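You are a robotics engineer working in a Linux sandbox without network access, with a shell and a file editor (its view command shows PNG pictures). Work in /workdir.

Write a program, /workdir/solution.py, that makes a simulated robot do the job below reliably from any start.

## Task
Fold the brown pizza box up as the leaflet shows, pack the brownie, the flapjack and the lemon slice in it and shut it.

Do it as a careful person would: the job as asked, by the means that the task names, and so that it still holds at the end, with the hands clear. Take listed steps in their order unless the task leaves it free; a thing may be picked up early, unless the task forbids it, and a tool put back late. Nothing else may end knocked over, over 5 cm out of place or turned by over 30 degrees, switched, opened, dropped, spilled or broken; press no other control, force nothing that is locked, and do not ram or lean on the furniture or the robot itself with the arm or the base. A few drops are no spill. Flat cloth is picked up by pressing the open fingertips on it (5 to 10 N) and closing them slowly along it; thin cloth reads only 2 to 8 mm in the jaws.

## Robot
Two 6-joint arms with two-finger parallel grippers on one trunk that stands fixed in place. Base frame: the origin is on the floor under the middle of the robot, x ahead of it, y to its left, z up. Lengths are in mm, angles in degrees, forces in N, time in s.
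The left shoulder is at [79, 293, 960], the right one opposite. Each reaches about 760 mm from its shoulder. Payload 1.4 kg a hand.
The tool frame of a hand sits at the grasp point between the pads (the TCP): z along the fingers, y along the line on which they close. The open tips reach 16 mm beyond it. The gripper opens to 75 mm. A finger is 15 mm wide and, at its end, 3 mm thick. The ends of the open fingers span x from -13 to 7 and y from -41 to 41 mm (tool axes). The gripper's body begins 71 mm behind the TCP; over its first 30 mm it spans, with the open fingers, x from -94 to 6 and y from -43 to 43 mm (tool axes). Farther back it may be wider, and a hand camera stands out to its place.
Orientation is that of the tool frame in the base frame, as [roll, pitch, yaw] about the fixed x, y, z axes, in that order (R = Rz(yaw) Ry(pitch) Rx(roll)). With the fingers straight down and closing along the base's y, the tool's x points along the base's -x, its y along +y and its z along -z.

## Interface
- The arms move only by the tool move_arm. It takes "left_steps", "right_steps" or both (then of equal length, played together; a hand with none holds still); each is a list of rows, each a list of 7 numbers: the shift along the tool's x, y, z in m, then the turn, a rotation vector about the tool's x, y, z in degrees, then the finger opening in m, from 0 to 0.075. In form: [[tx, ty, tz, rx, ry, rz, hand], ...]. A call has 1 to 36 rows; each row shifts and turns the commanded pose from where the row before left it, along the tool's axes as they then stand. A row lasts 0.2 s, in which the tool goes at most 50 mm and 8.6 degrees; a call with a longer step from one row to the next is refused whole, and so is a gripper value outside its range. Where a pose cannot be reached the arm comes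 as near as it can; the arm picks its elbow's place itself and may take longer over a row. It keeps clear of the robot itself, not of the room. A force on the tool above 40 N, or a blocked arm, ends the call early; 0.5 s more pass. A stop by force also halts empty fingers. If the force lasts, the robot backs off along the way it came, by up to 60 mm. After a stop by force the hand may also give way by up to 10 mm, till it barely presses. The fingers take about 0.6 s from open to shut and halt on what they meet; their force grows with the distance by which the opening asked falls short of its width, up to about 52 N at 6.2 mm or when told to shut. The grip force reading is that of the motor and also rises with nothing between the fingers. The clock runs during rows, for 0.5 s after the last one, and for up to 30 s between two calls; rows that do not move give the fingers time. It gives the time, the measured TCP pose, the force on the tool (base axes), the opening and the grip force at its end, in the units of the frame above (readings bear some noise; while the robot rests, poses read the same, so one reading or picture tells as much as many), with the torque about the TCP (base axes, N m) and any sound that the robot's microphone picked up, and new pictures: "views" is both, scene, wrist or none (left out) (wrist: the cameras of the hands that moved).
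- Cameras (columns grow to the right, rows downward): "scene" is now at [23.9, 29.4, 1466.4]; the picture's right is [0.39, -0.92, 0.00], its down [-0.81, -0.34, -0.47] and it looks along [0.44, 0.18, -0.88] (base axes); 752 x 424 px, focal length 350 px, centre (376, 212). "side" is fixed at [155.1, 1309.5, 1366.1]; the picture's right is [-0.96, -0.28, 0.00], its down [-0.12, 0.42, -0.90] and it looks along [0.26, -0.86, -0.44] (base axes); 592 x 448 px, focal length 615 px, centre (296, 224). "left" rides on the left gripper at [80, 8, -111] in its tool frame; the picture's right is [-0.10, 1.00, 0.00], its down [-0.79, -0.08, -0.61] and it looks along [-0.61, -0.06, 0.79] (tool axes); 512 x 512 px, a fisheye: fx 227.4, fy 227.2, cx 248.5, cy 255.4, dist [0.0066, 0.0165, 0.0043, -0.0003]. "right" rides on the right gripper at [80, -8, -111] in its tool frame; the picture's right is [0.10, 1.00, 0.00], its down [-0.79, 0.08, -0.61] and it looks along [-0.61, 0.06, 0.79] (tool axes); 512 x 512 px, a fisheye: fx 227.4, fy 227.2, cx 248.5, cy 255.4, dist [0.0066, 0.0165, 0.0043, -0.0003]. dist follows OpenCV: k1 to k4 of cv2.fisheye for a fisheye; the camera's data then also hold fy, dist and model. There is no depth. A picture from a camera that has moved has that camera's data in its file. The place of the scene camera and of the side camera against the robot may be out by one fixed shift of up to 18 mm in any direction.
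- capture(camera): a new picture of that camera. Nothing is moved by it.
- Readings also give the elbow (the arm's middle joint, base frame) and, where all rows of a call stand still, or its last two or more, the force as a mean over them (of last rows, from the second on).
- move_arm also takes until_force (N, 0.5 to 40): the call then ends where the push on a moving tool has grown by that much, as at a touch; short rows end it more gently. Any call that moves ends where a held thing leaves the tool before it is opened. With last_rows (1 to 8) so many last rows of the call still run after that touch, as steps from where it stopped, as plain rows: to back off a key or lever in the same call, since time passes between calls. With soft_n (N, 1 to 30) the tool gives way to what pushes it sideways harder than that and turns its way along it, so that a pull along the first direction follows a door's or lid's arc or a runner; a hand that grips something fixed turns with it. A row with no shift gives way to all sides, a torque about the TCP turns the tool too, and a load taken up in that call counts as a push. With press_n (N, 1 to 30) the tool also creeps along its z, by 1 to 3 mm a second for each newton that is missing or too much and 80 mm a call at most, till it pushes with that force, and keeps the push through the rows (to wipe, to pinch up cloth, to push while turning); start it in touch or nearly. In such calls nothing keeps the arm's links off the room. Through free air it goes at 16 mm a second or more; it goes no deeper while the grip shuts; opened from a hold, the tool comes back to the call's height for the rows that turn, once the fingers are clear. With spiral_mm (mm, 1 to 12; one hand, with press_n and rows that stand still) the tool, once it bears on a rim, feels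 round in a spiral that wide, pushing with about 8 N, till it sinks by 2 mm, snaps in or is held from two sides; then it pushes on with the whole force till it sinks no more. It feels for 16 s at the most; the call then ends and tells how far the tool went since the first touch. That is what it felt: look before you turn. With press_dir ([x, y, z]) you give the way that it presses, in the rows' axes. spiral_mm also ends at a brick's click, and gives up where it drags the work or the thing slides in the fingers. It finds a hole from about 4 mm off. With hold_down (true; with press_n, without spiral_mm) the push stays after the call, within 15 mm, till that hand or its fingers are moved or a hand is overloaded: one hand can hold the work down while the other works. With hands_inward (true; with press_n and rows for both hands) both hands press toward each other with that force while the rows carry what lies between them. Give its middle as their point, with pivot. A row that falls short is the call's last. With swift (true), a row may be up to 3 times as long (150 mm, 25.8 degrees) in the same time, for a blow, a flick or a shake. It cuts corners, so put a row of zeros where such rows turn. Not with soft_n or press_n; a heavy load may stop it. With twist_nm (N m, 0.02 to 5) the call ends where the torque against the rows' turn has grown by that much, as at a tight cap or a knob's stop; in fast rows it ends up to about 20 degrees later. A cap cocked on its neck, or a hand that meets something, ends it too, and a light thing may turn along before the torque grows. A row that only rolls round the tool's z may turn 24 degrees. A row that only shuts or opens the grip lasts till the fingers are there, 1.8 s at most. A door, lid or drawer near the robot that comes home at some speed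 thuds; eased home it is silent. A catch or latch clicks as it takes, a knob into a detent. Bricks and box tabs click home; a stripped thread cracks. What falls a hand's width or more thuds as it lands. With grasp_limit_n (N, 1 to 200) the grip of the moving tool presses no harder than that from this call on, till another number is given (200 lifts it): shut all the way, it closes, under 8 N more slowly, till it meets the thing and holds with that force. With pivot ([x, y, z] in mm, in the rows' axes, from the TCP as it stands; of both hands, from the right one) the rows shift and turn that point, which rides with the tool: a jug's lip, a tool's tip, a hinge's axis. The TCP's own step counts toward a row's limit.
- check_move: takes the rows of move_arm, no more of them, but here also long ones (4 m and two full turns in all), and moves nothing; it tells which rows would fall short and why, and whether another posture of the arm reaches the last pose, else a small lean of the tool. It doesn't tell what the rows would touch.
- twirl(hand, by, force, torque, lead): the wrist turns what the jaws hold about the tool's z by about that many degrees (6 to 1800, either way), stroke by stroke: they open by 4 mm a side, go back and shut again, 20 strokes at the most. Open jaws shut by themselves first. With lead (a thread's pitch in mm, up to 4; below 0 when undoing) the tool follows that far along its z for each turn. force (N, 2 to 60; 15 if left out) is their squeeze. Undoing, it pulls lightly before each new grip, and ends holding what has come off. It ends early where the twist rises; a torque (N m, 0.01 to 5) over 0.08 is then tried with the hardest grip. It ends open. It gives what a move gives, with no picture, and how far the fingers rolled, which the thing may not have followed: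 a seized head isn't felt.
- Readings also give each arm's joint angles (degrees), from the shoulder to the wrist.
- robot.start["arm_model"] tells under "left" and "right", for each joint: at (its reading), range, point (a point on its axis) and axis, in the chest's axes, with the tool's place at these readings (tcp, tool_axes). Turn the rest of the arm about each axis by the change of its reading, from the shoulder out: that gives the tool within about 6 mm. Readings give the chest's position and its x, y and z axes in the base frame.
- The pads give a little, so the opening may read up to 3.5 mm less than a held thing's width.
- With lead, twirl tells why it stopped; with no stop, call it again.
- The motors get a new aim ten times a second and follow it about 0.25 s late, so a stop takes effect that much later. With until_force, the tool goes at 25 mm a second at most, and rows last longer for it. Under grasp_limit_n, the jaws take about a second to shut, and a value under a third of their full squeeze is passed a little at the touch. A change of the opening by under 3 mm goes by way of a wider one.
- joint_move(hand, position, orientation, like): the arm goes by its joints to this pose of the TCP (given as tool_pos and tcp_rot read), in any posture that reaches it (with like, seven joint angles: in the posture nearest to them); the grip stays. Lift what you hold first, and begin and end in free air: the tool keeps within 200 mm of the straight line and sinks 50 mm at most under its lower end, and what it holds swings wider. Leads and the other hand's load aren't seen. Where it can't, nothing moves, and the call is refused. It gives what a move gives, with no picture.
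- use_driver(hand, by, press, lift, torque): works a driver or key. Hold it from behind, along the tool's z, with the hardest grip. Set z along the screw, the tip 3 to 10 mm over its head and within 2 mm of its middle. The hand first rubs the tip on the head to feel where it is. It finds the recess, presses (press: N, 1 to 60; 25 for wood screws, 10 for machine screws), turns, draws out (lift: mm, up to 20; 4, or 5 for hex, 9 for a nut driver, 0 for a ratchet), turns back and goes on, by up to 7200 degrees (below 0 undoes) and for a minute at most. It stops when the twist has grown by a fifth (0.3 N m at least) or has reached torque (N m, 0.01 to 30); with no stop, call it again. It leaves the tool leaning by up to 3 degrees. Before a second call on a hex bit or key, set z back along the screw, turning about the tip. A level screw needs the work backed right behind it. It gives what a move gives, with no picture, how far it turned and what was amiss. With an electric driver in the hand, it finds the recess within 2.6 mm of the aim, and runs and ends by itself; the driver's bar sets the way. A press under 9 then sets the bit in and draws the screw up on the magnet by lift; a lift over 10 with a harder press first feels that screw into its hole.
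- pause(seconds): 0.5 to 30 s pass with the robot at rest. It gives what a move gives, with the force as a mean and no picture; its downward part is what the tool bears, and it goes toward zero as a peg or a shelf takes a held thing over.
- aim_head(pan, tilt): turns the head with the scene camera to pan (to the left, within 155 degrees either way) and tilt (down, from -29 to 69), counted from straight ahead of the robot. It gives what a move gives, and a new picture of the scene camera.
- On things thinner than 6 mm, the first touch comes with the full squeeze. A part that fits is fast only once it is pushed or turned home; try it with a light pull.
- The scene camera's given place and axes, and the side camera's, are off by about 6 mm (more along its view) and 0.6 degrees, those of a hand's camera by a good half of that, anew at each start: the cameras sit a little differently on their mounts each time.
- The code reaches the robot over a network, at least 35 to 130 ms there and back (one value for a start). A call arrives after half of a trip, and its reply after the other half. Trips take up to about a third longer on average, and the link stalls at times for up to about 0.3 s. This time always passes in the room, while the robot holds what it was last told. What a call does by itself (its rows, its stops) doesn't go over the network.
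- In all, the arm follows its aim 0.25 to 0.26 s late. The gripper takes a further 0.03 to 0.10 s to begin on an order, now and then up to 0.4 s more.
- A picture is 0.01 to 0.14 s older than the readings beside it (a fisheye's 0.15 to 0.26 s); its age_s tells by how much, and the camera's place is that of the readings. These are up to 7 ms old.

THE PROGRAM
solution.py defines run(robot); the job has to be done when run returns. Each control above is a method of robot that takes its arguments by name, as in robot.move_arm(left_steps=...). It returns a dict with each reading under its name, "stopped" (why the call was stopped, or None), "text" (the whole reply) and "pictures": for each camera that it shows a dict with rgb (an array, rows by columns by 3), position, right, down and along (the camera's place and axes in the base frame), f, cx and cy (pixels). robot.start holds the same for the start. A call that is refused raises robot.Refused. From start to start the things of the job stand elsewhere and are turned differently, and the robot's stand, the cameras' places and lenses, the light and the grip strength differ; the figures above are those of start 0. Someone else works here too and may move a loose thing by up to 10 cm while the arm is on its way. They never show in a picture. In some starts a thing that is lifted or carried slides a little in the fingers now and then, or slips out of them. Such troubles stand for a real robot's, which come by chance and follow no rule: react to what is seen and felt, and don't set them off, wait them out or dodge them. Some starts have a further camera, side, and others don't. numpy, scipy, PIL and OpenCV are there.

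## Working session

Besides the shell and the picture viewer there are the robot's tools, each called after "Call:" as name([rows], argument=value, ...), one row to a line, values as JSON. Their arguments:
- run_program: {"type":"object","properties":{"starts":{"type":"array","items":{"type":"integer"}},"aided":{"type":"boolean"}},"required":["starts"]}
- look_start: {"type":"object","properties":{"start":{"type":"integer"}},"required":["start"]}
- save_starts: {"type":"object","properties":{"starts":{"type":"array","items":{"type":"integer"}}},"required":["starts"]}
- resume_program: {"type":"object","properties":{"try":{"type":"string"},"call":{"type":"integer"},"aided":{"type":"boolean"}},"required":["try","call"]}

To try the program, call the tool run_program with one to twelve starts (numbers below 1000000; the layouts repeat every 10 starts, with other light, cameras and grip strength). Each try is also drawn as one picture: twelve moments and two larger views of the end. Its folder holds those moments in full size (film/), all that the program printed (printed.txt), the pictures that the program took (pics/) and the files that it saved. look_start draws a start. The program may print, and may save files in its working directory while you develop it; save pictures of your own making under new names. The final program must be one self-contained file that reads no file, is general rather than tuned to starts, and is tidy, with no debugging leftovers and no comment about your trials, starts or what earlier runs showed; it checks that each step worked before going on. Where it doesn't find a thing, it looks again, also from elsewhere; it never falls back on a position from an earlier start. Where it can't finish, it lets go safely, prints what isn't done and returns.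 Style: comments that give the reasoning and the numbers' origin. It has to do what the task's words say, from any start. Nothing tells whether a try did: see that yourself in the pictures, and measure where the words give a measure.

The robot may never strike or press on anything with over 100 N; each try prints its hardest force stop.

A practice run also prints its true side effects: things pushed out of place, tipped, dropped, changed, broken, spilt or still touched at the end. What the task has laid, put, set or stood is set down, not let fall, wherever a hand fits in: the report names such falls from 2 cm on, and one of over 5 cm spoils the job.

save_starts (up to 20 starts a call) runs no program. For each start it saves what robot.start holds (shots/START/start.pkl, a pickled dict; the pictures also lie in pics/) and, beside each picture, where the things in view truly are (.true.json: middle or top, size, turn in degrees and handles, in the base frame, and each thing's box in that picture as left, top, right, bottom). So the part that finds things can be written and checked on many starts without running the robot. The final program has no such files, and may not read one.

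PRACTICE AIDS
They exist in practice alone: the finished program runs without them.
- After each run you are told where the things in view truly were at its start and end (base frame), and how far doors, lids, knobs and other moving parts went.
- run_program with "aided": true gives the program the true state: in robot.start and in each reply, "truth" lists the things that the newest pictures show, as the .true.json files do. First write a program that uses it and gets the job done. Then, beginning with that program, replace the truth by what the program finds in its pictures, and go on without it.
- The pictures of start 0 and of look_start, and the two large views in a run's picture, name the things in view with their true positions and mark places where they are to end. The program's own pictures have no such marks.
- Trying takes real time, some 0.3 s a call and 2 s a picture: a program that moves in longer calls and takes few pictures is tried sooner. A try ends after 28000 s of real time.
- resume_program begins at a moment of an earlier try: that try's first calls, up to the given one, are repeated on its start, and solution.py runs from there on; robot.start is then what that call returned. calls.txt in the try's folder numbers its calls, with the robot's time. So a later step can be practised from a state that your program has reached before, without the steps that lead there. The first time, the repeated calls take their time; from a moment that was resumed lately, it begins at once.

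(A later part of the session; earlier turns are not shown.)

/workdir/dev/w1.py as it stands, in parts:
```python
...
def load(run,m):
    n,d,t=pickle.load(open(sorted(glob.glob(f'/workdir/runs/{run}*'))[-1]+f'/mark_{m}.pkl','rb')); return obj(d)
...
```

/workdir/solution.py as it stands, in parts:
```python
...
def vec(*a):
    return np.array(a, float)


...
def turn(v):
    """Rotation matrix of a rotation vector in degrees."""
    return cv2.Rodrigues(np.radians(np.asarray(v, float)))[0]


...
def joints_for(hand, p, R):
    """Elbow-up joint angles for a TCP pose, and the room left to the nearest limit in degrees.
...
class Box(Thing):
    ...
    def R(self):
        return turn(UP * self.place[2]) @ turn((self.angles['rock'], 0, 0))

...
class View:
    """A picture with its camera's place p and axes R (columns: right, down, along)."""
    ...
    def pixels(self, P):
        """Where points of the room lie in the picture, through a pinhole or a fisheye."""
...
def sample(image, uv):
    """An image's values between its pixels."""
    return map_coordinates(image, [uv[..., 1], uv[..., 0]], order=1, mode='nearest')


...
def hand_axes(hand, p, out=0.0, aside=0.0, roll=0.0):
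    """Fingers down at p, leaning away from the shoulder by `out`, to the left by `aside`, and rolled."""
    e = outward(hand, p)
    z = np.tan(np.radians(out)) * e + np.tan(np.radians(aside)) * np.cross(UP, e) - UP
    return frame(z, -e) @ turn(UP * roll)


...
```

View /workdir/tmp/a.png

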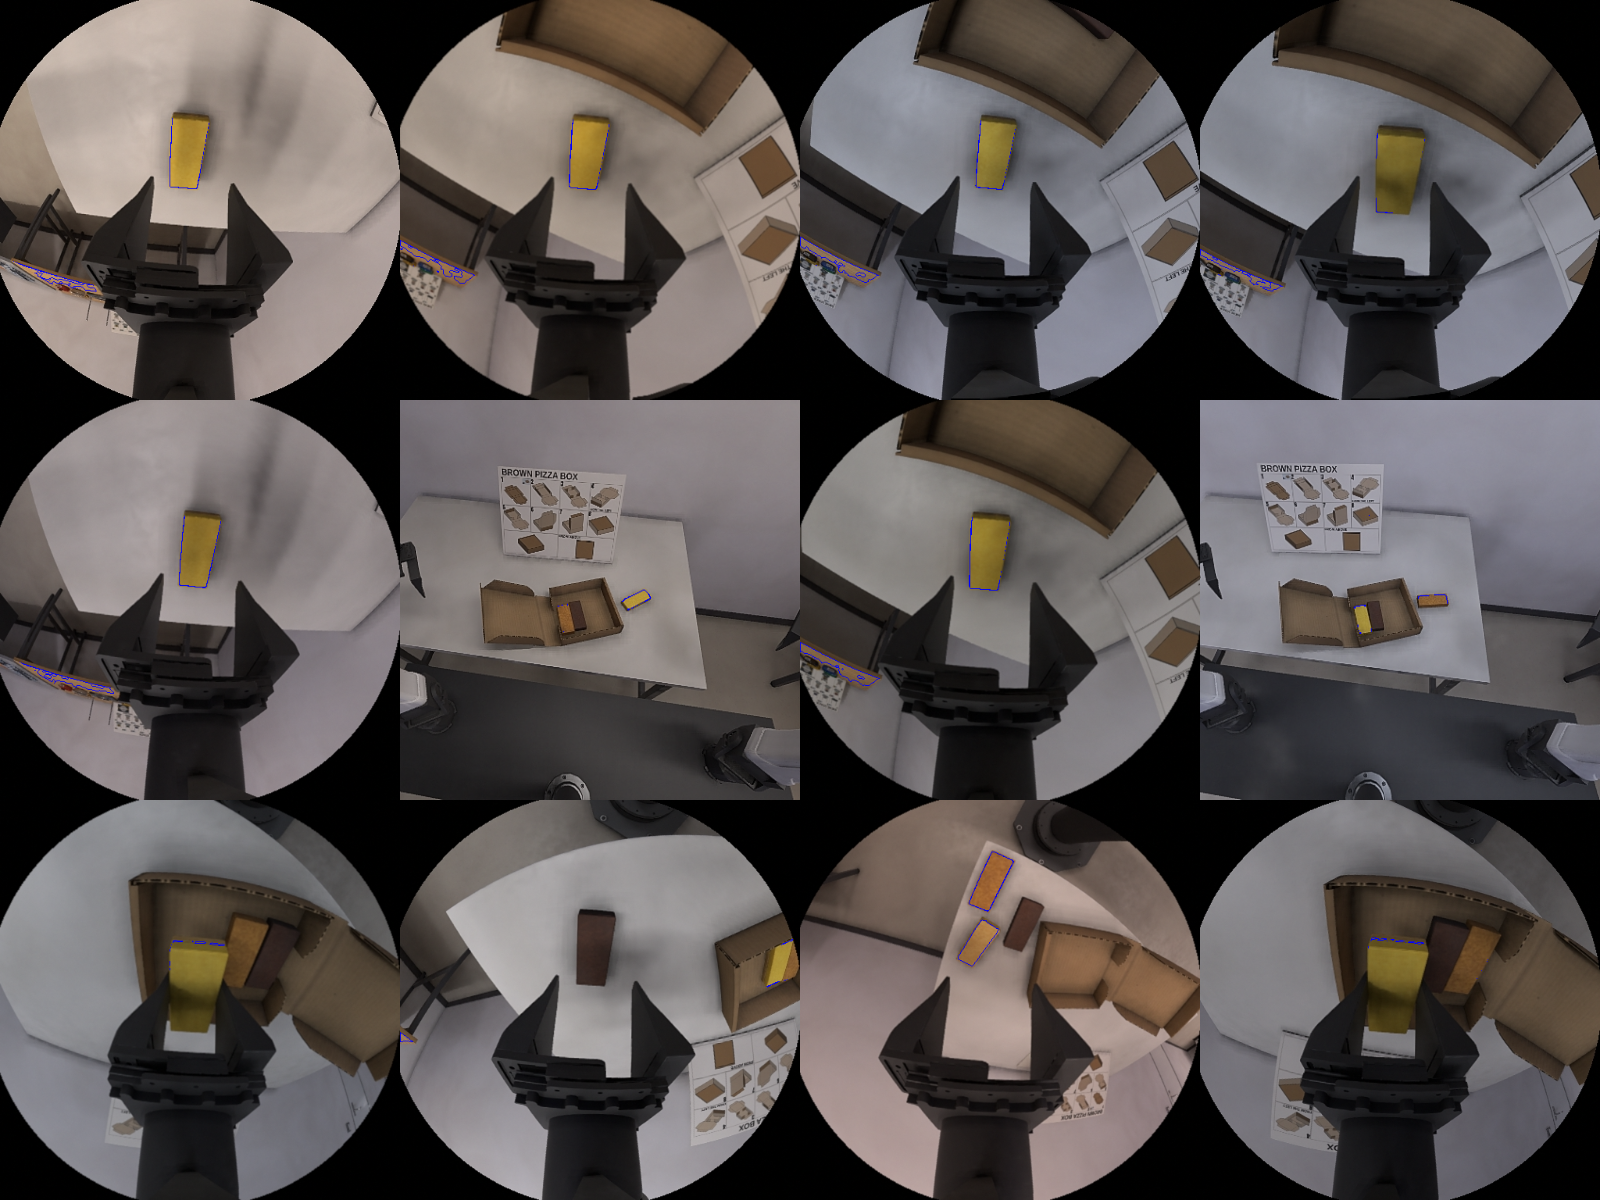

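```bash
cd /workdir; cat > /tmp/rc.py <<'E'
import sys, json, glob, importlib.util, numpy as np
spec=importlib.util.spec_from_file_location('S','solution.py'); S=importlib.util.module_from_spec(spec); spec.loader.exec_module(S)
def room(p,R): return S.joints_for('right',p-R@S.TIP,R)[1]
for z in (21,47,61,80):
  for need in (14,6,1):
    out=[]
    for lean in (40,50,56,60,64,68,72):
        best=0
        for r in range(550,830,2):
            p=S.vec(60+r,-300,740+z)
            if room(p,S.hand_axes('right',p,lean,0,90))>need: best=r
        out.append(best)
    print(z,need,out)
E
python3 /tmp/rc.py; ls shots | head -30; python3 - <<'E'
import json,glob
for k in range(10):
    f=glob.glob('/workdir/shots/%d/**/*scene.true.json'%k,recursive=True)
    if not f: continue
    T=json.load(open(f[0])); T=T if isinstance(T,list) else T.get('things',T)
    print(k,[(t['name'][:5],[round(v) for v in t['centre'][:2]],round(t['yaw']),round(((t['centre'][0]-60)**2+(t['centre'][1]+300)**2)**.5)) for t in T if t['name'] in('brownie','flapjack','lemon slice') or 'leaf' in t['name']])
E
```

```text
21 14 [666, 696, 710, 718, 724, 728, 730]
21 6 [678, 708, 722, 730, 736, 740, 742]
21 1 [684, 716, 730, 736, 742, 748, 750]
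47 14 [664, 696, 712, 720, 728, 732, 736]
47 6 [676, 708, 724, 732, 740, 744, 748]
47 1 [684, 716, 732, 740, 746, 752, 756]
61 14 [664, 696, 712, 722, 728, 734, 738]
61 6 [676, 708, 724, 734, 740, 746, 750]
61 1 [684, 716, 732, 742, 748, 754, 758]
80 14 [662, 696, 712, 722, 730, 736, 740]
80 6 [674, 708, 724, 734, 742, 748, 752]
80 1 [682, 716, 732, 742, 750, 756, 760]
0
1
10
11
12
13
14
15
16
17
18
19
2
3
4
5
6
7
8
9
0 [('brown', [405, -169], -7, 369), ('flapj', [408, -67], -80, 419), ('lemon', [685, -142], 64, 645)]
1 [('brown', [418, -224], 92, 366), ('flapj', [545, -190], 36, 497), ('lemon', [711, -198], 18, 659)]
2 [('brown', [374, -317], 42, 314), ('flapj', [518, -269], 28, 459), ('lemon', [666, -298], 90, 606)]
3 [('brown', [300, -272], 165, 242), ('flapj', [467, -188], -166, 422), ('lemon', [460, -303], -168, 400)]
4 [('brown', [327, -165], 137, 299), ('flapj', [475, -177], 128, 433), ('lemon', [594, -144], 126, 556)]
5 [('brown', [408, -150], -4, 379), ('flapj', [396, -24], -55, 435), ('lemon', [528, -44], 160, 533)]
6 [('brown', [371, -211], 83, 323), ('flapj', [484, -273], -77, 425), ('lemon', [611, -240], 16, 554)]
7 [('brown', [331, -145], -84, 312), ('flapj', [580, -145], -82, 543), ('lemon', [432, -47], 159, 450)]
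8 [('brown', [398, -256], -160, 341), ('flapj', [479, -40], 124, 493), ('lemon', [634, -75], -105, 617)]
9 [('brown', [409, -139], -82, 384), ('flapj', [564, -153], -129, 525), ('lemon', [704, -135], -87, 665)]
```

```bash
cd /workdir; ls runs/085_start42451/pics | grep png | tail -12; tail -30 runs/085_start42451/calls.txt | tr '\n' ';'; grep -l "brownie" runs/0[78]*/printed.txt | head -30; cat mk; cat dev/e.py | head -30
```

```text
438_right.png
441_scene.png
443_right.png
446_scene.png
448_right.png
451_scene.png
453_right.png
456_scene.png
458_right.png
461_scene.png
463_right.png
466_scene.png
388 905.9 s move_arm;389 905.9 s capture;390 909.6 s move_arm;391 911.4 s move_arm;392 911.4 s capture;393 915.8 s move_arm;394 915.9 s capture;395 919.6 s move_arm;396 921.4 s move_arm;397 921.5 s capture;398 925.8 s move_arm;399 925.9 s capture;400 929.6 s move_arm;401 931.3 s move_arm;402 931.3 s capture;403 935.7 s move_arm;404 935.8 s capture;405 939.5 s move_arm;406 941.2 s move_arm;407 941.3 s capture;408 945.6 s move_arm;409 945.7 s capture;410 949.4 s move_arm;411 951.2 s move_arm;412 951.3 s capture;413 955.6 s move_arm;414 955.7 s capture;415 959.4 s move_arm;416 961.2 s move_arm;417 961.2 s capture;runs/072_start39/printed.txt
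runs/075_start40/printed.txt
runs/075_start47/printed.txt
runs/078_start61/printed.txt
runs/078_start62/printed.txt
runs/078_start65/printed.txt
runs/078_start71/printed.txt
runs/080_start64/printed.txt
runs/081_start75/printed.txt
runs/081_start76/printed.txt
runs/081_start78/printed.txt
runs/081_start80/printed.txt
runs/081_start82/printed.txt
runs/081_start86/printed.txt
runs/081_start89/printed.txt
runs/081_start90/printed.txt
runs/084_start2412/printed.txt
runs/085_start219128/printed.txt
runs/085_start330239/printed.txt
runs/085_start97906/printed.txt
#!/usr/bin/env python3
# mk [-r RUN MARK] files... : joins dev files into solution.py
import sys,pickle,base64,py_compile,glob
import re,os
a=sys.argv[1:]; res=None
while a[0]=='-r':
    f=glob.glob(f'/workdir/runs/{a[1]}*/mark_{a[2]}.pkl')[0]; b=open(f,'rb').read(); res={**(res or {}),float(re.search(r'call %d t (\S+)'%pickle.loads(b)[0],open(os.path.dirname(f)+'/log.txt').read())[1]):base64.b64encode(b).decode()}; print('resume',f.split('/')[3],'call',pickle.loads(b)[0]); a=a[3:]
s=''.join(open('/workdir/dev/'+f).read() for f in ['a_core.py','b_box.py','c_see.py','d_job0.py']+a[:-1]+['z_dev.py']+a[-1:])
s+='\nRESUME = %r\n'%res
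open('/workdir/solution.py','w').write(s); py_compile.compile('/workdir/solution.py',doraise=True)


_run = run
def run(robot):
    if robot.start['time_s'] > 1 and RESUME is None:
        print(robot.start['text'])
        for c in ('scene', 'left', 'right'): robot.capture(camera=c)
        return
    try:
        _run(robot)
    except Exception:
        LOG(traceback.format_exc()[-700:])
```

```bash
cd /workdir; grep -n "_PLACE" dev/*.py; grep -n "def take_wall" -A75 dev/g_lid.py dev/f_fold.py | cut -d- -f3- | cut -c1-140; grep -n "def shut" -A45 dev/g_lid.py | tail -70
```

```text
dev/f_fold.py:5:EARS_PLACE = (415, 112, 2)      # square to the robot, with one end of the box before each hand
dev/f_fold.py:270:                self.bring(*EARS_PLACE)
dev/f_fold.py:485:                self.bring(*EARS_PLACE, within=22)
dev/h_cake.py:8:PACK_PLACE = (420, 15, 22)      # in the right hand's reach, with its front toward the cakes
dev/h_cake.py:232:        places = np.linspace(self.sides_place(), np.add(EARS_PLACE, (0, -15, 0)), 4)
dev/h_cake.py:346:            self.carry(*PACK_PLACE)
dev/h_cake.py:349:        self.insist('bringing the box to the cakes', lambda: self.box.distance(PACK_PLACE) < 30, step,
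dev/q_.py:6:    j=state(f'071_start{s}','K4'); goal=vec(*EARS_PLACE); start=j.box.place
dev/g_lid.py:11:    def take_wall(self, z=18.5):
        """The right hand takes hold of the box, unless it has it already."""
        if not self.holding:
            self.grip_wall(z)
            self.holding = True

    def leave_wall(self):
        """The right hand lets go of the box and rises out of it."""
        p, R = self.arms['right'].aim
        self.release('right', Way(p, R, 35))
        self.move(right=Way(p + 70 * UP, R))
        self.holding = False

    def put_down(self):
        """A box that is held tipped is set level before it is let go."""
        level = self.carried(self.box.place, 0, speed=5) if self.holding and self.rock else None
        self.holding, self.rock, self.box = False, 0.0, self.box and self.box.moved(rock=0.0)
        if level:
            self.move(right=level)
        super().put_down()

    def carried(self, place, rock, **more):
        """The right hand's pose once it has taken the box to a place."""
        (p, R), now, then = self.arms['right'].aim, self.box.moved(rock=self.rock), self.box.moved(place, rock=rock)
        return Way(then.at(*now.local(p)), then.R @ now.R.T @ R, **more)

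    def carry(self, *place, rock=0.0):
        """Slides the box by its front wall, and rocks it forward to bring the lid higher."""
        box = self.box
        n = int(max(box.distance(place) / 12, abs(rock - self.rock) / 2)) + 2
        self.move(right=[self.carried(x[:3], x[3]) for x in np.linspace((*box.place, self.rock), (*place, rock), n)[1:]])
        self.box, self.rock = box.moved(place, rock=rock), rock
        if self.arms['right'].opening < 5:
            self.holding = False
            raise Failed('the box slipped out of the fingers')

    def high_way(self, x, y, gap=75):
        """The left hand above the half-raised lid."""
        p = vec(x, y, 1030)
        return Way(p, hand_axes('left', p, 32), gap, free=True)

    def look_at_lid(self, *unsure):
        """Sees the lid from the side, with the left hand's camera. If less than two thirds of the outline
        fit, the back wall may have sunk: all its angles are tried, and then other places to look from."""
        def fits():
            for x, y in ((330, 290), (350, 340), (330, 230)):
                self.move(left=self.high_way(x, y), rest=2)
                view = self.hand_view('left')
                yield self.fit_box([view], unsure)
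                if not {'back', 'lid'} & set(unsure):
                    yield self.fit_box([view], ('back', *unsure))
        boxes = []
        for box in filter(None, fits()):
            boxes.append(box)
            if box.sure > 2 / 3:
                break
        if not boxes:
            raise Failed('the lid is not where it was')
        self.box = max(boxes, key=lambda box: box.sure)
        versus(self, 'lid')   #D

    def behind_lid(self, back, lid, reach, off=0.0, force=0.0, **more):
        """The left fingers on the lid's outer face, so far from its crease. While the lid is low,
        its edge rides on their sloping back."""
        box, slope = self.box, back + lid
        under = FACE + np.interp(slope, (10, 50, 85), (19, 9, 2)) + off
        p, P = box.moved(back=back, lid=lid).point('lid', 0, 149.5 + reach, -under)
        R = fold_axes(box, 'back', np.interp(slope, (40, 90, 160), (-45, -38, -45)), -1, np.interp(reach, (160, 200), (-15, -25)))
        return Way(p, R, 0, push=force * P[:, 2], **more)

    def flap_way(self, box, flap, along, out=0.0, gap=None, fold=0.0, twist=0.0, **more):
        """The left fingers on the lid's flap from its free edge, or `out` mm short of that. They end 20 mm
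        from its crease: any nearer, the inner one would wedge against the lid once the flap is folded."""
        C, A, O, N = crease(box, 'flap', along)
        d = turn(A * flap) @ O
        return Way(C + (20 + out) * d, frame(-d, -A) @ turn((0, -29, 0)), gap, push=fold * (N + O / 2), twist=twist * A, **more)
279:    def shut(self):
280-        """Leaflet step 8. The wings and the flap go inside the walls, whose friction then keeps the lid down."""
281-        def step():
282-            if self.slope() > 100:
283-                raise Failed('the lid is stuck half shut')
284-            self.take_wall(27)
285-            self.carry(max(420, self.edge + 105), 90, 5)
286-            self.look_at_lid()
287-            self.lower_lid()
288-            self.tuck()
289-            self.park(*HANDS)
290-
291-        def done():
292-            return self.slope() > 172 and self.box.sure > 0.75
293-        self.insist('shutting the lid', done, step, lambda: self.look_at_lid('lid'), 3)
```

```bash
cd /workdir; grep -h "^gauge" runs/081_*/log.txt runs/078_*/log.txt | cut -c1-90; grep -n "brownie" runs/0[78]*/printed.txt | cut -c1-170
```

```text
gauge [-8.9  5.6  0.5] edges 284.0 -257.0 scene True fingers [ 2.5  0.  -2. ] [-0.2 -1.5 -
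gauge [-8.4  1.6  0.5] edges 281.0 -257.0 scene True fingers [ 2.5 -0.2 -1.9] [-0.1 -1.4 -
gauge [-10.3   0.6  -0.3] edges 278.0 -410.0 scene True fingers [-0.1  5.1 -0.8] [ 6.4  0.
gauge [-11.2  -2.9  -0.8] edges 275.0 -416.0 scene True fingers [-0.3  4.8 -0.1] [ 5.9  0.
gauge [1.7 7.8 1.7] edges 248.0 -302.0 scene True fingers [-0.3  4.8 -2.6] [0.4 2.4 1.5]
gauge [2.3 5.1 1.2] edges 245.0 -305.0 scene True fingers [-0.1  4.5 -2.3] [0.6 2.4 1.4]
gauge [8.5 8.5 0. ] edges 299.0 -353.0 scene True fingers [ 0.5 -3.1 -1.1] [-2.2  0.8  3.3
gauge [6.  5.1 0.7] edges 299.0 -356.0 scene True fingers [ 0.1 -3.2 -1.1] [-2.1  0.9  3.1
gauge [2.5 5.6 0.6] edges 293.0 -356.0 scene True fingers [-0.1 -1.7 -1.3] [ 3.   2.1 -3.4
gauge [ 2.1  2.1 -0.3] edges 290.0 -362.0 scene True fingers [-0.9 -2.  -0.5] [ 3.   2.2 -
gauge [-5.1  8.1  0.6] edges 284.0 -452.0 scene True fingers [-3.1  1.5  5.9] [-4.4 -2.3  
gauge [-7.   7.6  0.5] edges 287.0 -455.0 scene True fingers [-3.3  1.5  6.1] [-4.1 -2.4  
gauge [-10.6  10.7   1.7] edges 233.0 -449.0 scene True fingers [ 5.8  3.9 -3.3] [ 1.  -0.
gauge [-13.3  10.3   1.2] edges 233.0 -452.0 scene True fingers [ 5.3  3.7 -3.1] [1.2 0.3 
gauge [-3.4  3.5  0.2] edges 236.0 -356.0 scene True fingers [ 2.4  0.5 -7.5] [-5.5 -0.4  
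gauge [-4.   6.5  0.4] edges 239.0 -356.0 scene True fingers [ 2.6  0.5 -7.9] [-5.4 -0.6  
gauge [-10.8   2.4   0.4] edges 278.0 -407.0 scene True fingers [-2.2  3.  -0. ] [ 4.7 -1.
gauge [-12.   -3.   -0.6] edges 275.0 -413.0 scene True fingers [-2.2  3.1 -0.2] [ 4.2 -1.
gauge [-13.    4.    0.7] edges 278.0 -356.0 scene True fingers [-1.9 -0.1 -0.3] [-0.1  1.
gauge [3.4 9.7 0.5] edges 296.0 -350.0 scene True fingers [-4.7 -0.2  0.8] [2.6 5.9 1.5]
gauge [ 1.6  2.4 -0.4] edges 287.0 -359.0 scene True fingers [-4.  -0.1  0.3] [2.6 6.2 1.5
gauge [-7.9  2.5 -0.2] edges 332.0 -359.0 scene True fingers [ 0.3  0.3 -1. ] [-3.2 -1.6  
gauge [-7.2  1.3  0.2] edges 332.0 -362.0 scene True fingers [ 0.1  0.3 -1.1] [-3.5 -1.6  
gauge [2.2 6.9 0.8] edges 293.0 -353.0 scene True fingers [-0.4 -1.4 -3.6] [-2.7  3.7  1.5
gauge [ 2.3  1.3 -0.6] edges 290.0 -362.0 scene True fingers [-1.  -1.9 -3.6] [-2.3  3.8  
gauge [-6.7  2.5  0.2] edges 332.0 -359.0 scene True fingers [ 1.7  2.9 -0.2] [-2.5 -1.7 -
gauge [-7.1  1.9  0.4] edges 332.0 -359.0 scene True fingers [ 2.1  3.  -0.8] [-2.5 -1.8 -
gauge [-5.   7.2  0.4] edges 284.0 -455.0 scene True fingers [-2.5 -2.7 -2. ] [-0.4  0.8 -
gauge [-6.   4.9  0.3] edges 287.0 -455.0 scene True fingers [-2.6 -2.8 -2. ] [-0.3  0.9 -
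gauge [-9.6  9.6  1.7] edges 233.0 -452.0 scene True fingers [-1.6 -0.2  1.1] [-0.6 -2.5 -
gauge [-11.5   8.8   1.6] edges 233.0 -452.0 scene True fingers [-1.5 -0.2  0.6] [-1.1 -2.
gauge [-4.9  5.2  0.6] edges 236.0 -353.0 scene True fingers [-0.2 -2.3 -2.3] [1.4 0.  3.9
gauge [-4.7  6.2  1.1] edges 239.0 -353.0 scene True fingers [-0.1 -2.4 -2.8] [ 1.2 -0.1  
gauge [-7.8  5.6  1.1] edges 287.0 -257.0 scene True fingers [-1.2 -1.8  2.8] [ 6.1  0.1 -
gauge [-5.4  2.   0.4] edges 284.0 -257.0 scene True fingers [-1.2 -1.5  2.9] [ 5.9  0.1 -
gauge [-13.2  -1.3  -0.7] edges 275.0 -413.0 scene True fingers [ 0.4 -2.1  0.8] [-3.3  0.
gauge [-11.9  -4.9  -0.4] edges 275.0 -416.0 scene True fingers [ 0.2 -2.2  0.7] [-3.3  0.
gauge [1.8 6.1 1.9] edges 251.0 -305.0 scene True fingers [-2.1  0.5  4.7] [ 0.  -1.5  2.2
gauge [4.  3.7 0.7] edges 248.0 -305.0 scene True fingers [-2.6  0.3  4.8] [-0.4 -1.3  3.1
gauge [6.6 7.2 0.8] edges 299.0 -353.0 scene True fingers [-2.8 -1.4 -2.1] [-3.4 -0.5  0.1
gauge [5.5 4.8 0.8] edges 299.0 -356.0 scene True fingers [-2.8 -1.2 -2.2] [-3.  -0.5 -0.1
gauge [-12.8   2.6   0.2] edges 278.0 -359.0 scene True fingers [-0.3 -1.3 -0.6] [ 2.5 -1.
gauge [-13.8   2.2   0.2] edges 278.0 -359.0 scene True fingers [-0.5 -1.3 -0.6] [ 2.7 -1.
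gauge [-4.8  1.2 -0.4] edges 335.0 -362.0 scene True fingers [ 2.2 -0.9  1.8] [-0.8 -1.2  
gauge [-7.1 -1.1 -0.1] edges 332.0 -362.0 scene True fingers [ 2.8 -0.7  1.7] [-0.6 -1.1  
gauge [-4.3  1.7  0.3] edges 236.0 -359.0 scene True fingers [-0.6 -0.4 -2.3] [-2.8 -0.  -
gauge [-5.   4.9  1. ] edges 236.0 -356.0 scene True fingers [-0.6 -0.1 -2.5] [-2.9  0.  -
runs/072_start39/printed.txt:1:packing the brownie: a move was cut short: stopped in row 8 (right hand): the held thing left the tool; the commanded pose is now the measu
runs/075_start40/printed.txt:7:packing the brownie: a move was cut short: stopped in row 8 (right hand): the held thing left the tool; the commanded pose is now the measu
runs/075_start47/printed.txt:1:moving the brownie aside: a move was cut short: stopped in row 8 (right hand): the held thing left the tool; the commanded pose is now the 
runs/078_start61/printed.txt:1:packing the brownie: INDUCED drop
runs/078_start62/printed.txt:1:packing the brownie: a move was cut short: stopped in row 8 (right hand): the held thing left the tool; the commanded pose is now the measu
runs/078_start65/printed.txt:1:pack the cakes: packing the brownie did not work
runs/078_start71/printed.txt:1:packing the brownie: INDUCED drop
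runs/080_start64/printed.txt:1:packing the brownie: a move was cut short: stopped in row 11 (right hand): the held thing left the tool; the commanded pose is now the meas
runs/080_start64/printed.txt:2:pack the cakes: packing the brownie did not work
runs/081_start75/printed.txt:2:packing the brownie: INDUCED drop (2, (-50, -135), -30)
runs/081_start76/printed.txt:1:packing the brownie: INDUCED drop (1, (-22, -93), 0)
runs/081_start76/printed.txt:2:packing the brownie: the brownie is not where it was
runs/081_start76/printed.txt:3:packing the brownie: the brownie is not where it was
runs/081_start76/printed.txt:4:checking on packing the brownie: the brownie is nowhere to be seen
runs/081_start76/printed.txt:5:packing the brownie: the brownie has slid in the fingers
runs/081_start76/printed.txt:6:checking on packing the brownie: the brownie is nowhere to be seen
runs/081_start76/printed.txt:7:packing the brownie: the brownie is not where it was
runs/081_start76/printed.txt:8:checking on packing the brownie: the brownie is nowhere to be seen
runs/081_start76/printed.txt:9:packing the brownie: the brownie is not where it was
runs/081_start76/printed.txt:10:checking on packing the brownie: the brownie is nowhere to be seen
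runs/081_start76/printed.txt:11:packing the brownie: the brownie is not where it was
runs/081_start76/printed.txt:12:packing the brownie: the brownie is not where it was
runs/081_start76/printed.txt:13:packing the brownie: the brownie is not where it was
runs/081_start76/printed.txt:14:pack the cakes: packing the brownie did not work
runs/081_start78/printed.txt:1:packing the brownie: INDUCED drop (1, (-125, -120), -70)
runs/081_start80/printed.txt:1:packing the brownie: a move was cut short: stopped in row 8 (right hand): the held thing left the tool; the commanded pose is now the measu
runs/081_start82/printed.txt:1:packing the brownie: INDUCED drop (2, (-30, -62), -12)
runs/081_start86/printed.txt:1:packing the brownie: a move was cut short: stopped in row 8 (right hand): the held thing left the tool; the commanded pose is now the measu
runs/081_start86/printed.txt:2:packing the brownie: INDUCED drop (1, (-22, -93), 0)
runs/081_start86/printed.txt:3:checking on packing the brownie: the brownie is nowhere to be seen
runs/081_start86/printed.txt:4:pack the cakes: the brownie is nowhere to be seen
runs/081_start89/printed.txt:1:moving the brownie aside: a move was cut short: stopped in row 8 (right hand): the held thing left the tool; the commanded pose is now the 
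runs/081_start89/printed.txt:2:make room for folding: the brownie is nowhere to be seen
runs/081_start89/printed.txt:3:make room for folding: the brownie is nowhere to be seen
runs/081_start89/printed.txt:4:make room for folding: the brownie is nowhere to be seen
runs/081_start90/printed.txt:2:packing the brownie: a move was cut short: stopped in row 8 (right hand): the held thing left the tool; the commanded pose is now the measu
runs/084_start2412/printed.txt:1:packing the brownie: the brownie has been moved
runs/085_start219128/printed.txt:1:packing the brownie: the fingers did not get the brownie across its width
runs/085_start330239/printed.txt:1:packing the brownie: the brownie has been moved
runs/085_start97906/printed.txt:1:packing the brownie: the brownie has been moved
```

```bash
cd /workdir; ./mkall >/dev/null; cp solution.py /tmp/dev_sol.py; ./mkfinal >/dev/null; cat > /tmp/bs.py <<'E'
import sys, glob, pickle, importlib.util, numpy as np, cv2, re
spec=importlib.util.spec_from_file_location('S','/tmp/dev_sol.py'); S=importlib.util.module_from_spec(spec); spec.loader.exec_module(S)
import os
from multiprocessing import Pool
def one(d):
    out=[]
    for line in open(d+'/log.txt'):
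        m=re.match(r'V (\d+) (hover|found|inside|low) (brownie|flapjack|lemon slice) \[(.*?)\]',line)
        if not m: continue
        f=d+'/view_%03d.pkl'%int(m[1])
        if not os.path.exists(f): continue
        cam,p,R,pic,box,cakes,truth,g=pickle.load(open(f,'rb'))
        pic['rgb']=cv2.imdecode(pic['rgb'],1)
        v=S.View(pic); v.p,v.R=p,R
        x,y,yaw=map(float,m[4].split())
        t=truth.get(m[3])
        P=np.array([S.vec(x,y,761)+S.turn(S.UP*yaw)@(a,b,0) for a in range(-40,41,5) for b in range(-12,13,4)])
        uv=v.pixels(P)
        h=[float(np.median(S.sample(v.hue[...,k],uv))) for k in (0,1)]
        out.append((d[5:],int(m[1]),m[2],m[3],cam,*h,float(np.median(S.sample(v.blue,uv))),t and t.get('tilt')))
    return out
if __name__=='__main__':
    ds=[d for d in sorted(glob.glob('runs/07[5-9]_*')+glob.glob('runs/08[01]_*')) if os.path.exists(d+'/log.txt')]
    with Pool(4) as p: R=sum(p.map(one,ds),[])
    pickle.dump(R,open('/tmp/bs.pkl','wb'))
    for name in S.CAKES:
        for kind in ('found','hover','low','inside'):
            A=np.array([r[5:8] for r in R if r[3]==name and r[2]==kind and (r[8] or 0)<20])
            if len(A): print(name,kind,len(A),*[np.percentile(A[:,k],(0,5,50,95,100)).round(2).tolist() for k in range(3)])
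    for r in R:
        if (r[8] or 0)>=20: print([round(x,2) if isinstance(x,float) else x for x in r])
E
nproc; time python3 /tmp/bs.py
```

```text
2
brownie found 193 [0.37, 0.38, 0.4, 0.43, 0.44] [0.25, 0.26, 0.27, 0.28, 0.29] [-1.41, -1.33, -1.21, -1.15, -1.12]
brownie hover 101 [0.35, 0.35, 0.41, 0.44, 0.45] [0.25, 0.25, 0.28, 0.3, 0.31] [-1.69, -1.58, -1.45, -1.28, -1.23]
brownie low 19 [0.39, 0.4, 0.43, 0.46, 0.47] [0.27, 0.28, 0.3, 0.31, 0.32] [-1.95, -1.87, -1.69, -1.58, -1.56]
flapjack found 194 [0.9, 0.9, 0.92, 0.95, 0.96] [0.3, 0.32, 0.33, 0.33, 0.33] [-1.17, -1.08, -1.0, -0.95, -0.91]
flapjack hover 94 [0.89, 0.9, 0.93, 0.96, 0.99] [0.32, 0.32, 0.33, 0.34, 0.34] [-1.48, -1.4, -1.25, -1.13, -1.05]
flapjack low 16 [0.92, 0.92, 0.95, 0.98, 0.99] [0.33, 0.33, 0.34, 0.34, 0.34] [-1.73, -1.69, -1.47, -1.34, -1.32]
lemon slice found 232 [1.0, 1.01, 1.03, 1.06, 1.07] [0.13, 0.13, 0.13, 0.14, 0.14] [-0.97, -0.94, -0.87, -0.81, -0.79]
lemon slice hover 106 [1.01, 1.03, 1.06, 1.1, 1.14] [0.14, 0.14, 0.15, 0.17, 0.17] [-1.56, -1.46, -1.1, -0.99, -0.95]
lemon slice low 15 [1.03, 1.04, 1.07, 1.09, 1.1] [0.14, 0.15, 0.16, 0.16, 0.17] [-1.44, -1.43, -1.3, -1.2, -1.18]
['081_start76', 350, 'found', 'brownie', 'right', 0.31, 0.23, -1.7, 180]
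['081_start76', 360, 'found', 'brownie', 'right', 0.31, 0.23, -1.7, 180]
['081_start76', 382, 'found', 'brownie', 'right', 0.3, 0.23, -1.66, 180]
['081_start76', 384, 'hover', 'brownie', 'right', 0.32, 0.24, -1.73, 180]
['081_start76', 426, 'found', 'brownie', 'right', 0.3, 0.23, -1.67, 180]
['081_start76', 448, 'found', 'brownie', 'right', 0.3, 0.23, -1.67, 180]
['081_start76', 470, 'found', 'brownie', 'right', 0.31, 0.24, -1.7, 180]
['081_start76', 480, 'found', 'brownie', 'right', 0.3, 0.23, -1.68, 180]
['081_start76', 490, 'found', 'brownie', 'right', 0.3, 0.23, -1.66, 180]
['081_start76', 500, 'found', 'brownie', 'right', 0.3, 0.23, -1.69, 180]
real	0m14.726s
user	0m25.435s
sys	0m2.194s
```

```bash
cd /workdir; cp -r dev dev_bak_084; grep -n "^class Thing" -A40 dev/b_box.py; grep -n "def grip_wall" -A32 dev/f_fold.py dev/g_lid.py | cut -d- -f3-; cat dev/sub.py; cat dry | head -60
```

```text
79:class Thing:
80-    """Something on the table: its place (x, y, yaw) and the angles of its creases, if any."""
81-
82-    def __init__(self, x, y, yaw):
83-        self.place, self.angles = vec(x, y, yaw), {}
84-
85-    def moved(self, place=None, **angles):
86-        """The same thing at another place, or with some creases at other angles."""
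87-        other = copy.copy(self)
88-        other.place, other.angles = vec(*(self.place if place is None else place)), {**self.angles, **angles}
89-        return other
90-
91-    def corners(self):
92-        """Each face's corners in the room."""
93-        return [line @ R.T + t for line, R, t in zip(self.faces.lines, *self.poses())]
94-
95-    def distance(self, place):
96-        """How far it lies from a place; a degree counts as 2 mm, as it does 115 mm from the middle."""
97-        return np.linalg.norm((self.place - place) * (1, 1, 2))
98-
99-
100-class Box(Thing):
101-    """The box. Besides its creases' angles it has one more, 'rock': how far it is tipped forward about
102-    the foot of its front wall."""
103-    faces = Faces([line for _, _, _, line in PANELS.values()], CARD, 5.0)
104-    foot = vec(0, -BASE_L - FACE, -FACE)
105-    name = 'card'
106-    sure = 0.0      # the share of its outline that had edges under it when it was last seen
107-
108-    def __init__(self, x, y, yaw):
109-        super().__init__(x, y, yaw)
110-        self.angles = dict.fromkeys((*CREASES, 'rock'), 0.0)
111-
112-    @property
113-    def R(self):
114-        return turn(UP * self.place[2]) @ turn((self.angles['rock'], 0, 0))
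115-
116-    def at(self, *p):
117-        """A point of the box's frame in the room."""
118-        return vec(*self.place[:2], TABLE + FACE) + turn(UP * self.place[2]) @ self.foot + self.R @ (p - self.foot)
119-
dev/f_fold.py:453:    def grip_wall(self, z):
        """Takes the rolled front wall in the right jaws, their ends z mm above the floor."""
        self.move(right=self.wall_way(110, gap=45, free=True), rest=2)
        self.box = self.confirm('right')
        self.move(right=self.wall_way(66))
        self.settle('right', within=2)
        self.move(right=self.wall_way(z, speed=15))
        self.settle('right', within=1.5)
        self.move(right=self.wall_way(z, gap=0), rest=4)
        fingers(self, 'right', 'wall')   #D
        if not 5 < self.arms['right'].opening < 12:
            raise Failed('the fingers did not get the front wall')

    def look_at_front(self):
        """From any one place the inner wall may be seen edge-on, so a loose one is looked at from two."""
        if self.clicks() > 1:
            return self.look()
        self.move(right=self.look_way('right', self.box.at(0, -190, 180)), rest=2)
        self.look('front', hand='right', also=[self.hand_view('right')])
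        if self.rolled():
            self.box.angles.update(ROLLED)

    def fold_front(self):
        """Leaflet steps 4 and 5. They are done once both tabs have clicked and a look shows the roll shut."""
        def step():
            if self.rolled():
                self.grip_wall(24)
                top = self.lock_roll()
                if self.clicks() < 2:
                    self.press_roll(top)
            else:
                self.fold_ears()
                self.bring(*EARS_PLACE, within=22)
def sub(f,*pairs):
    s=open('/workdir/dev/'+f).read()
    for a,b in pairs:
        assert s.count(a)==1,(f,a,s.count(a)); s=s.replace(a,b)
    open('/workdir/dev/'+f,'w').write(s)cat: dry: No such file or directory
```

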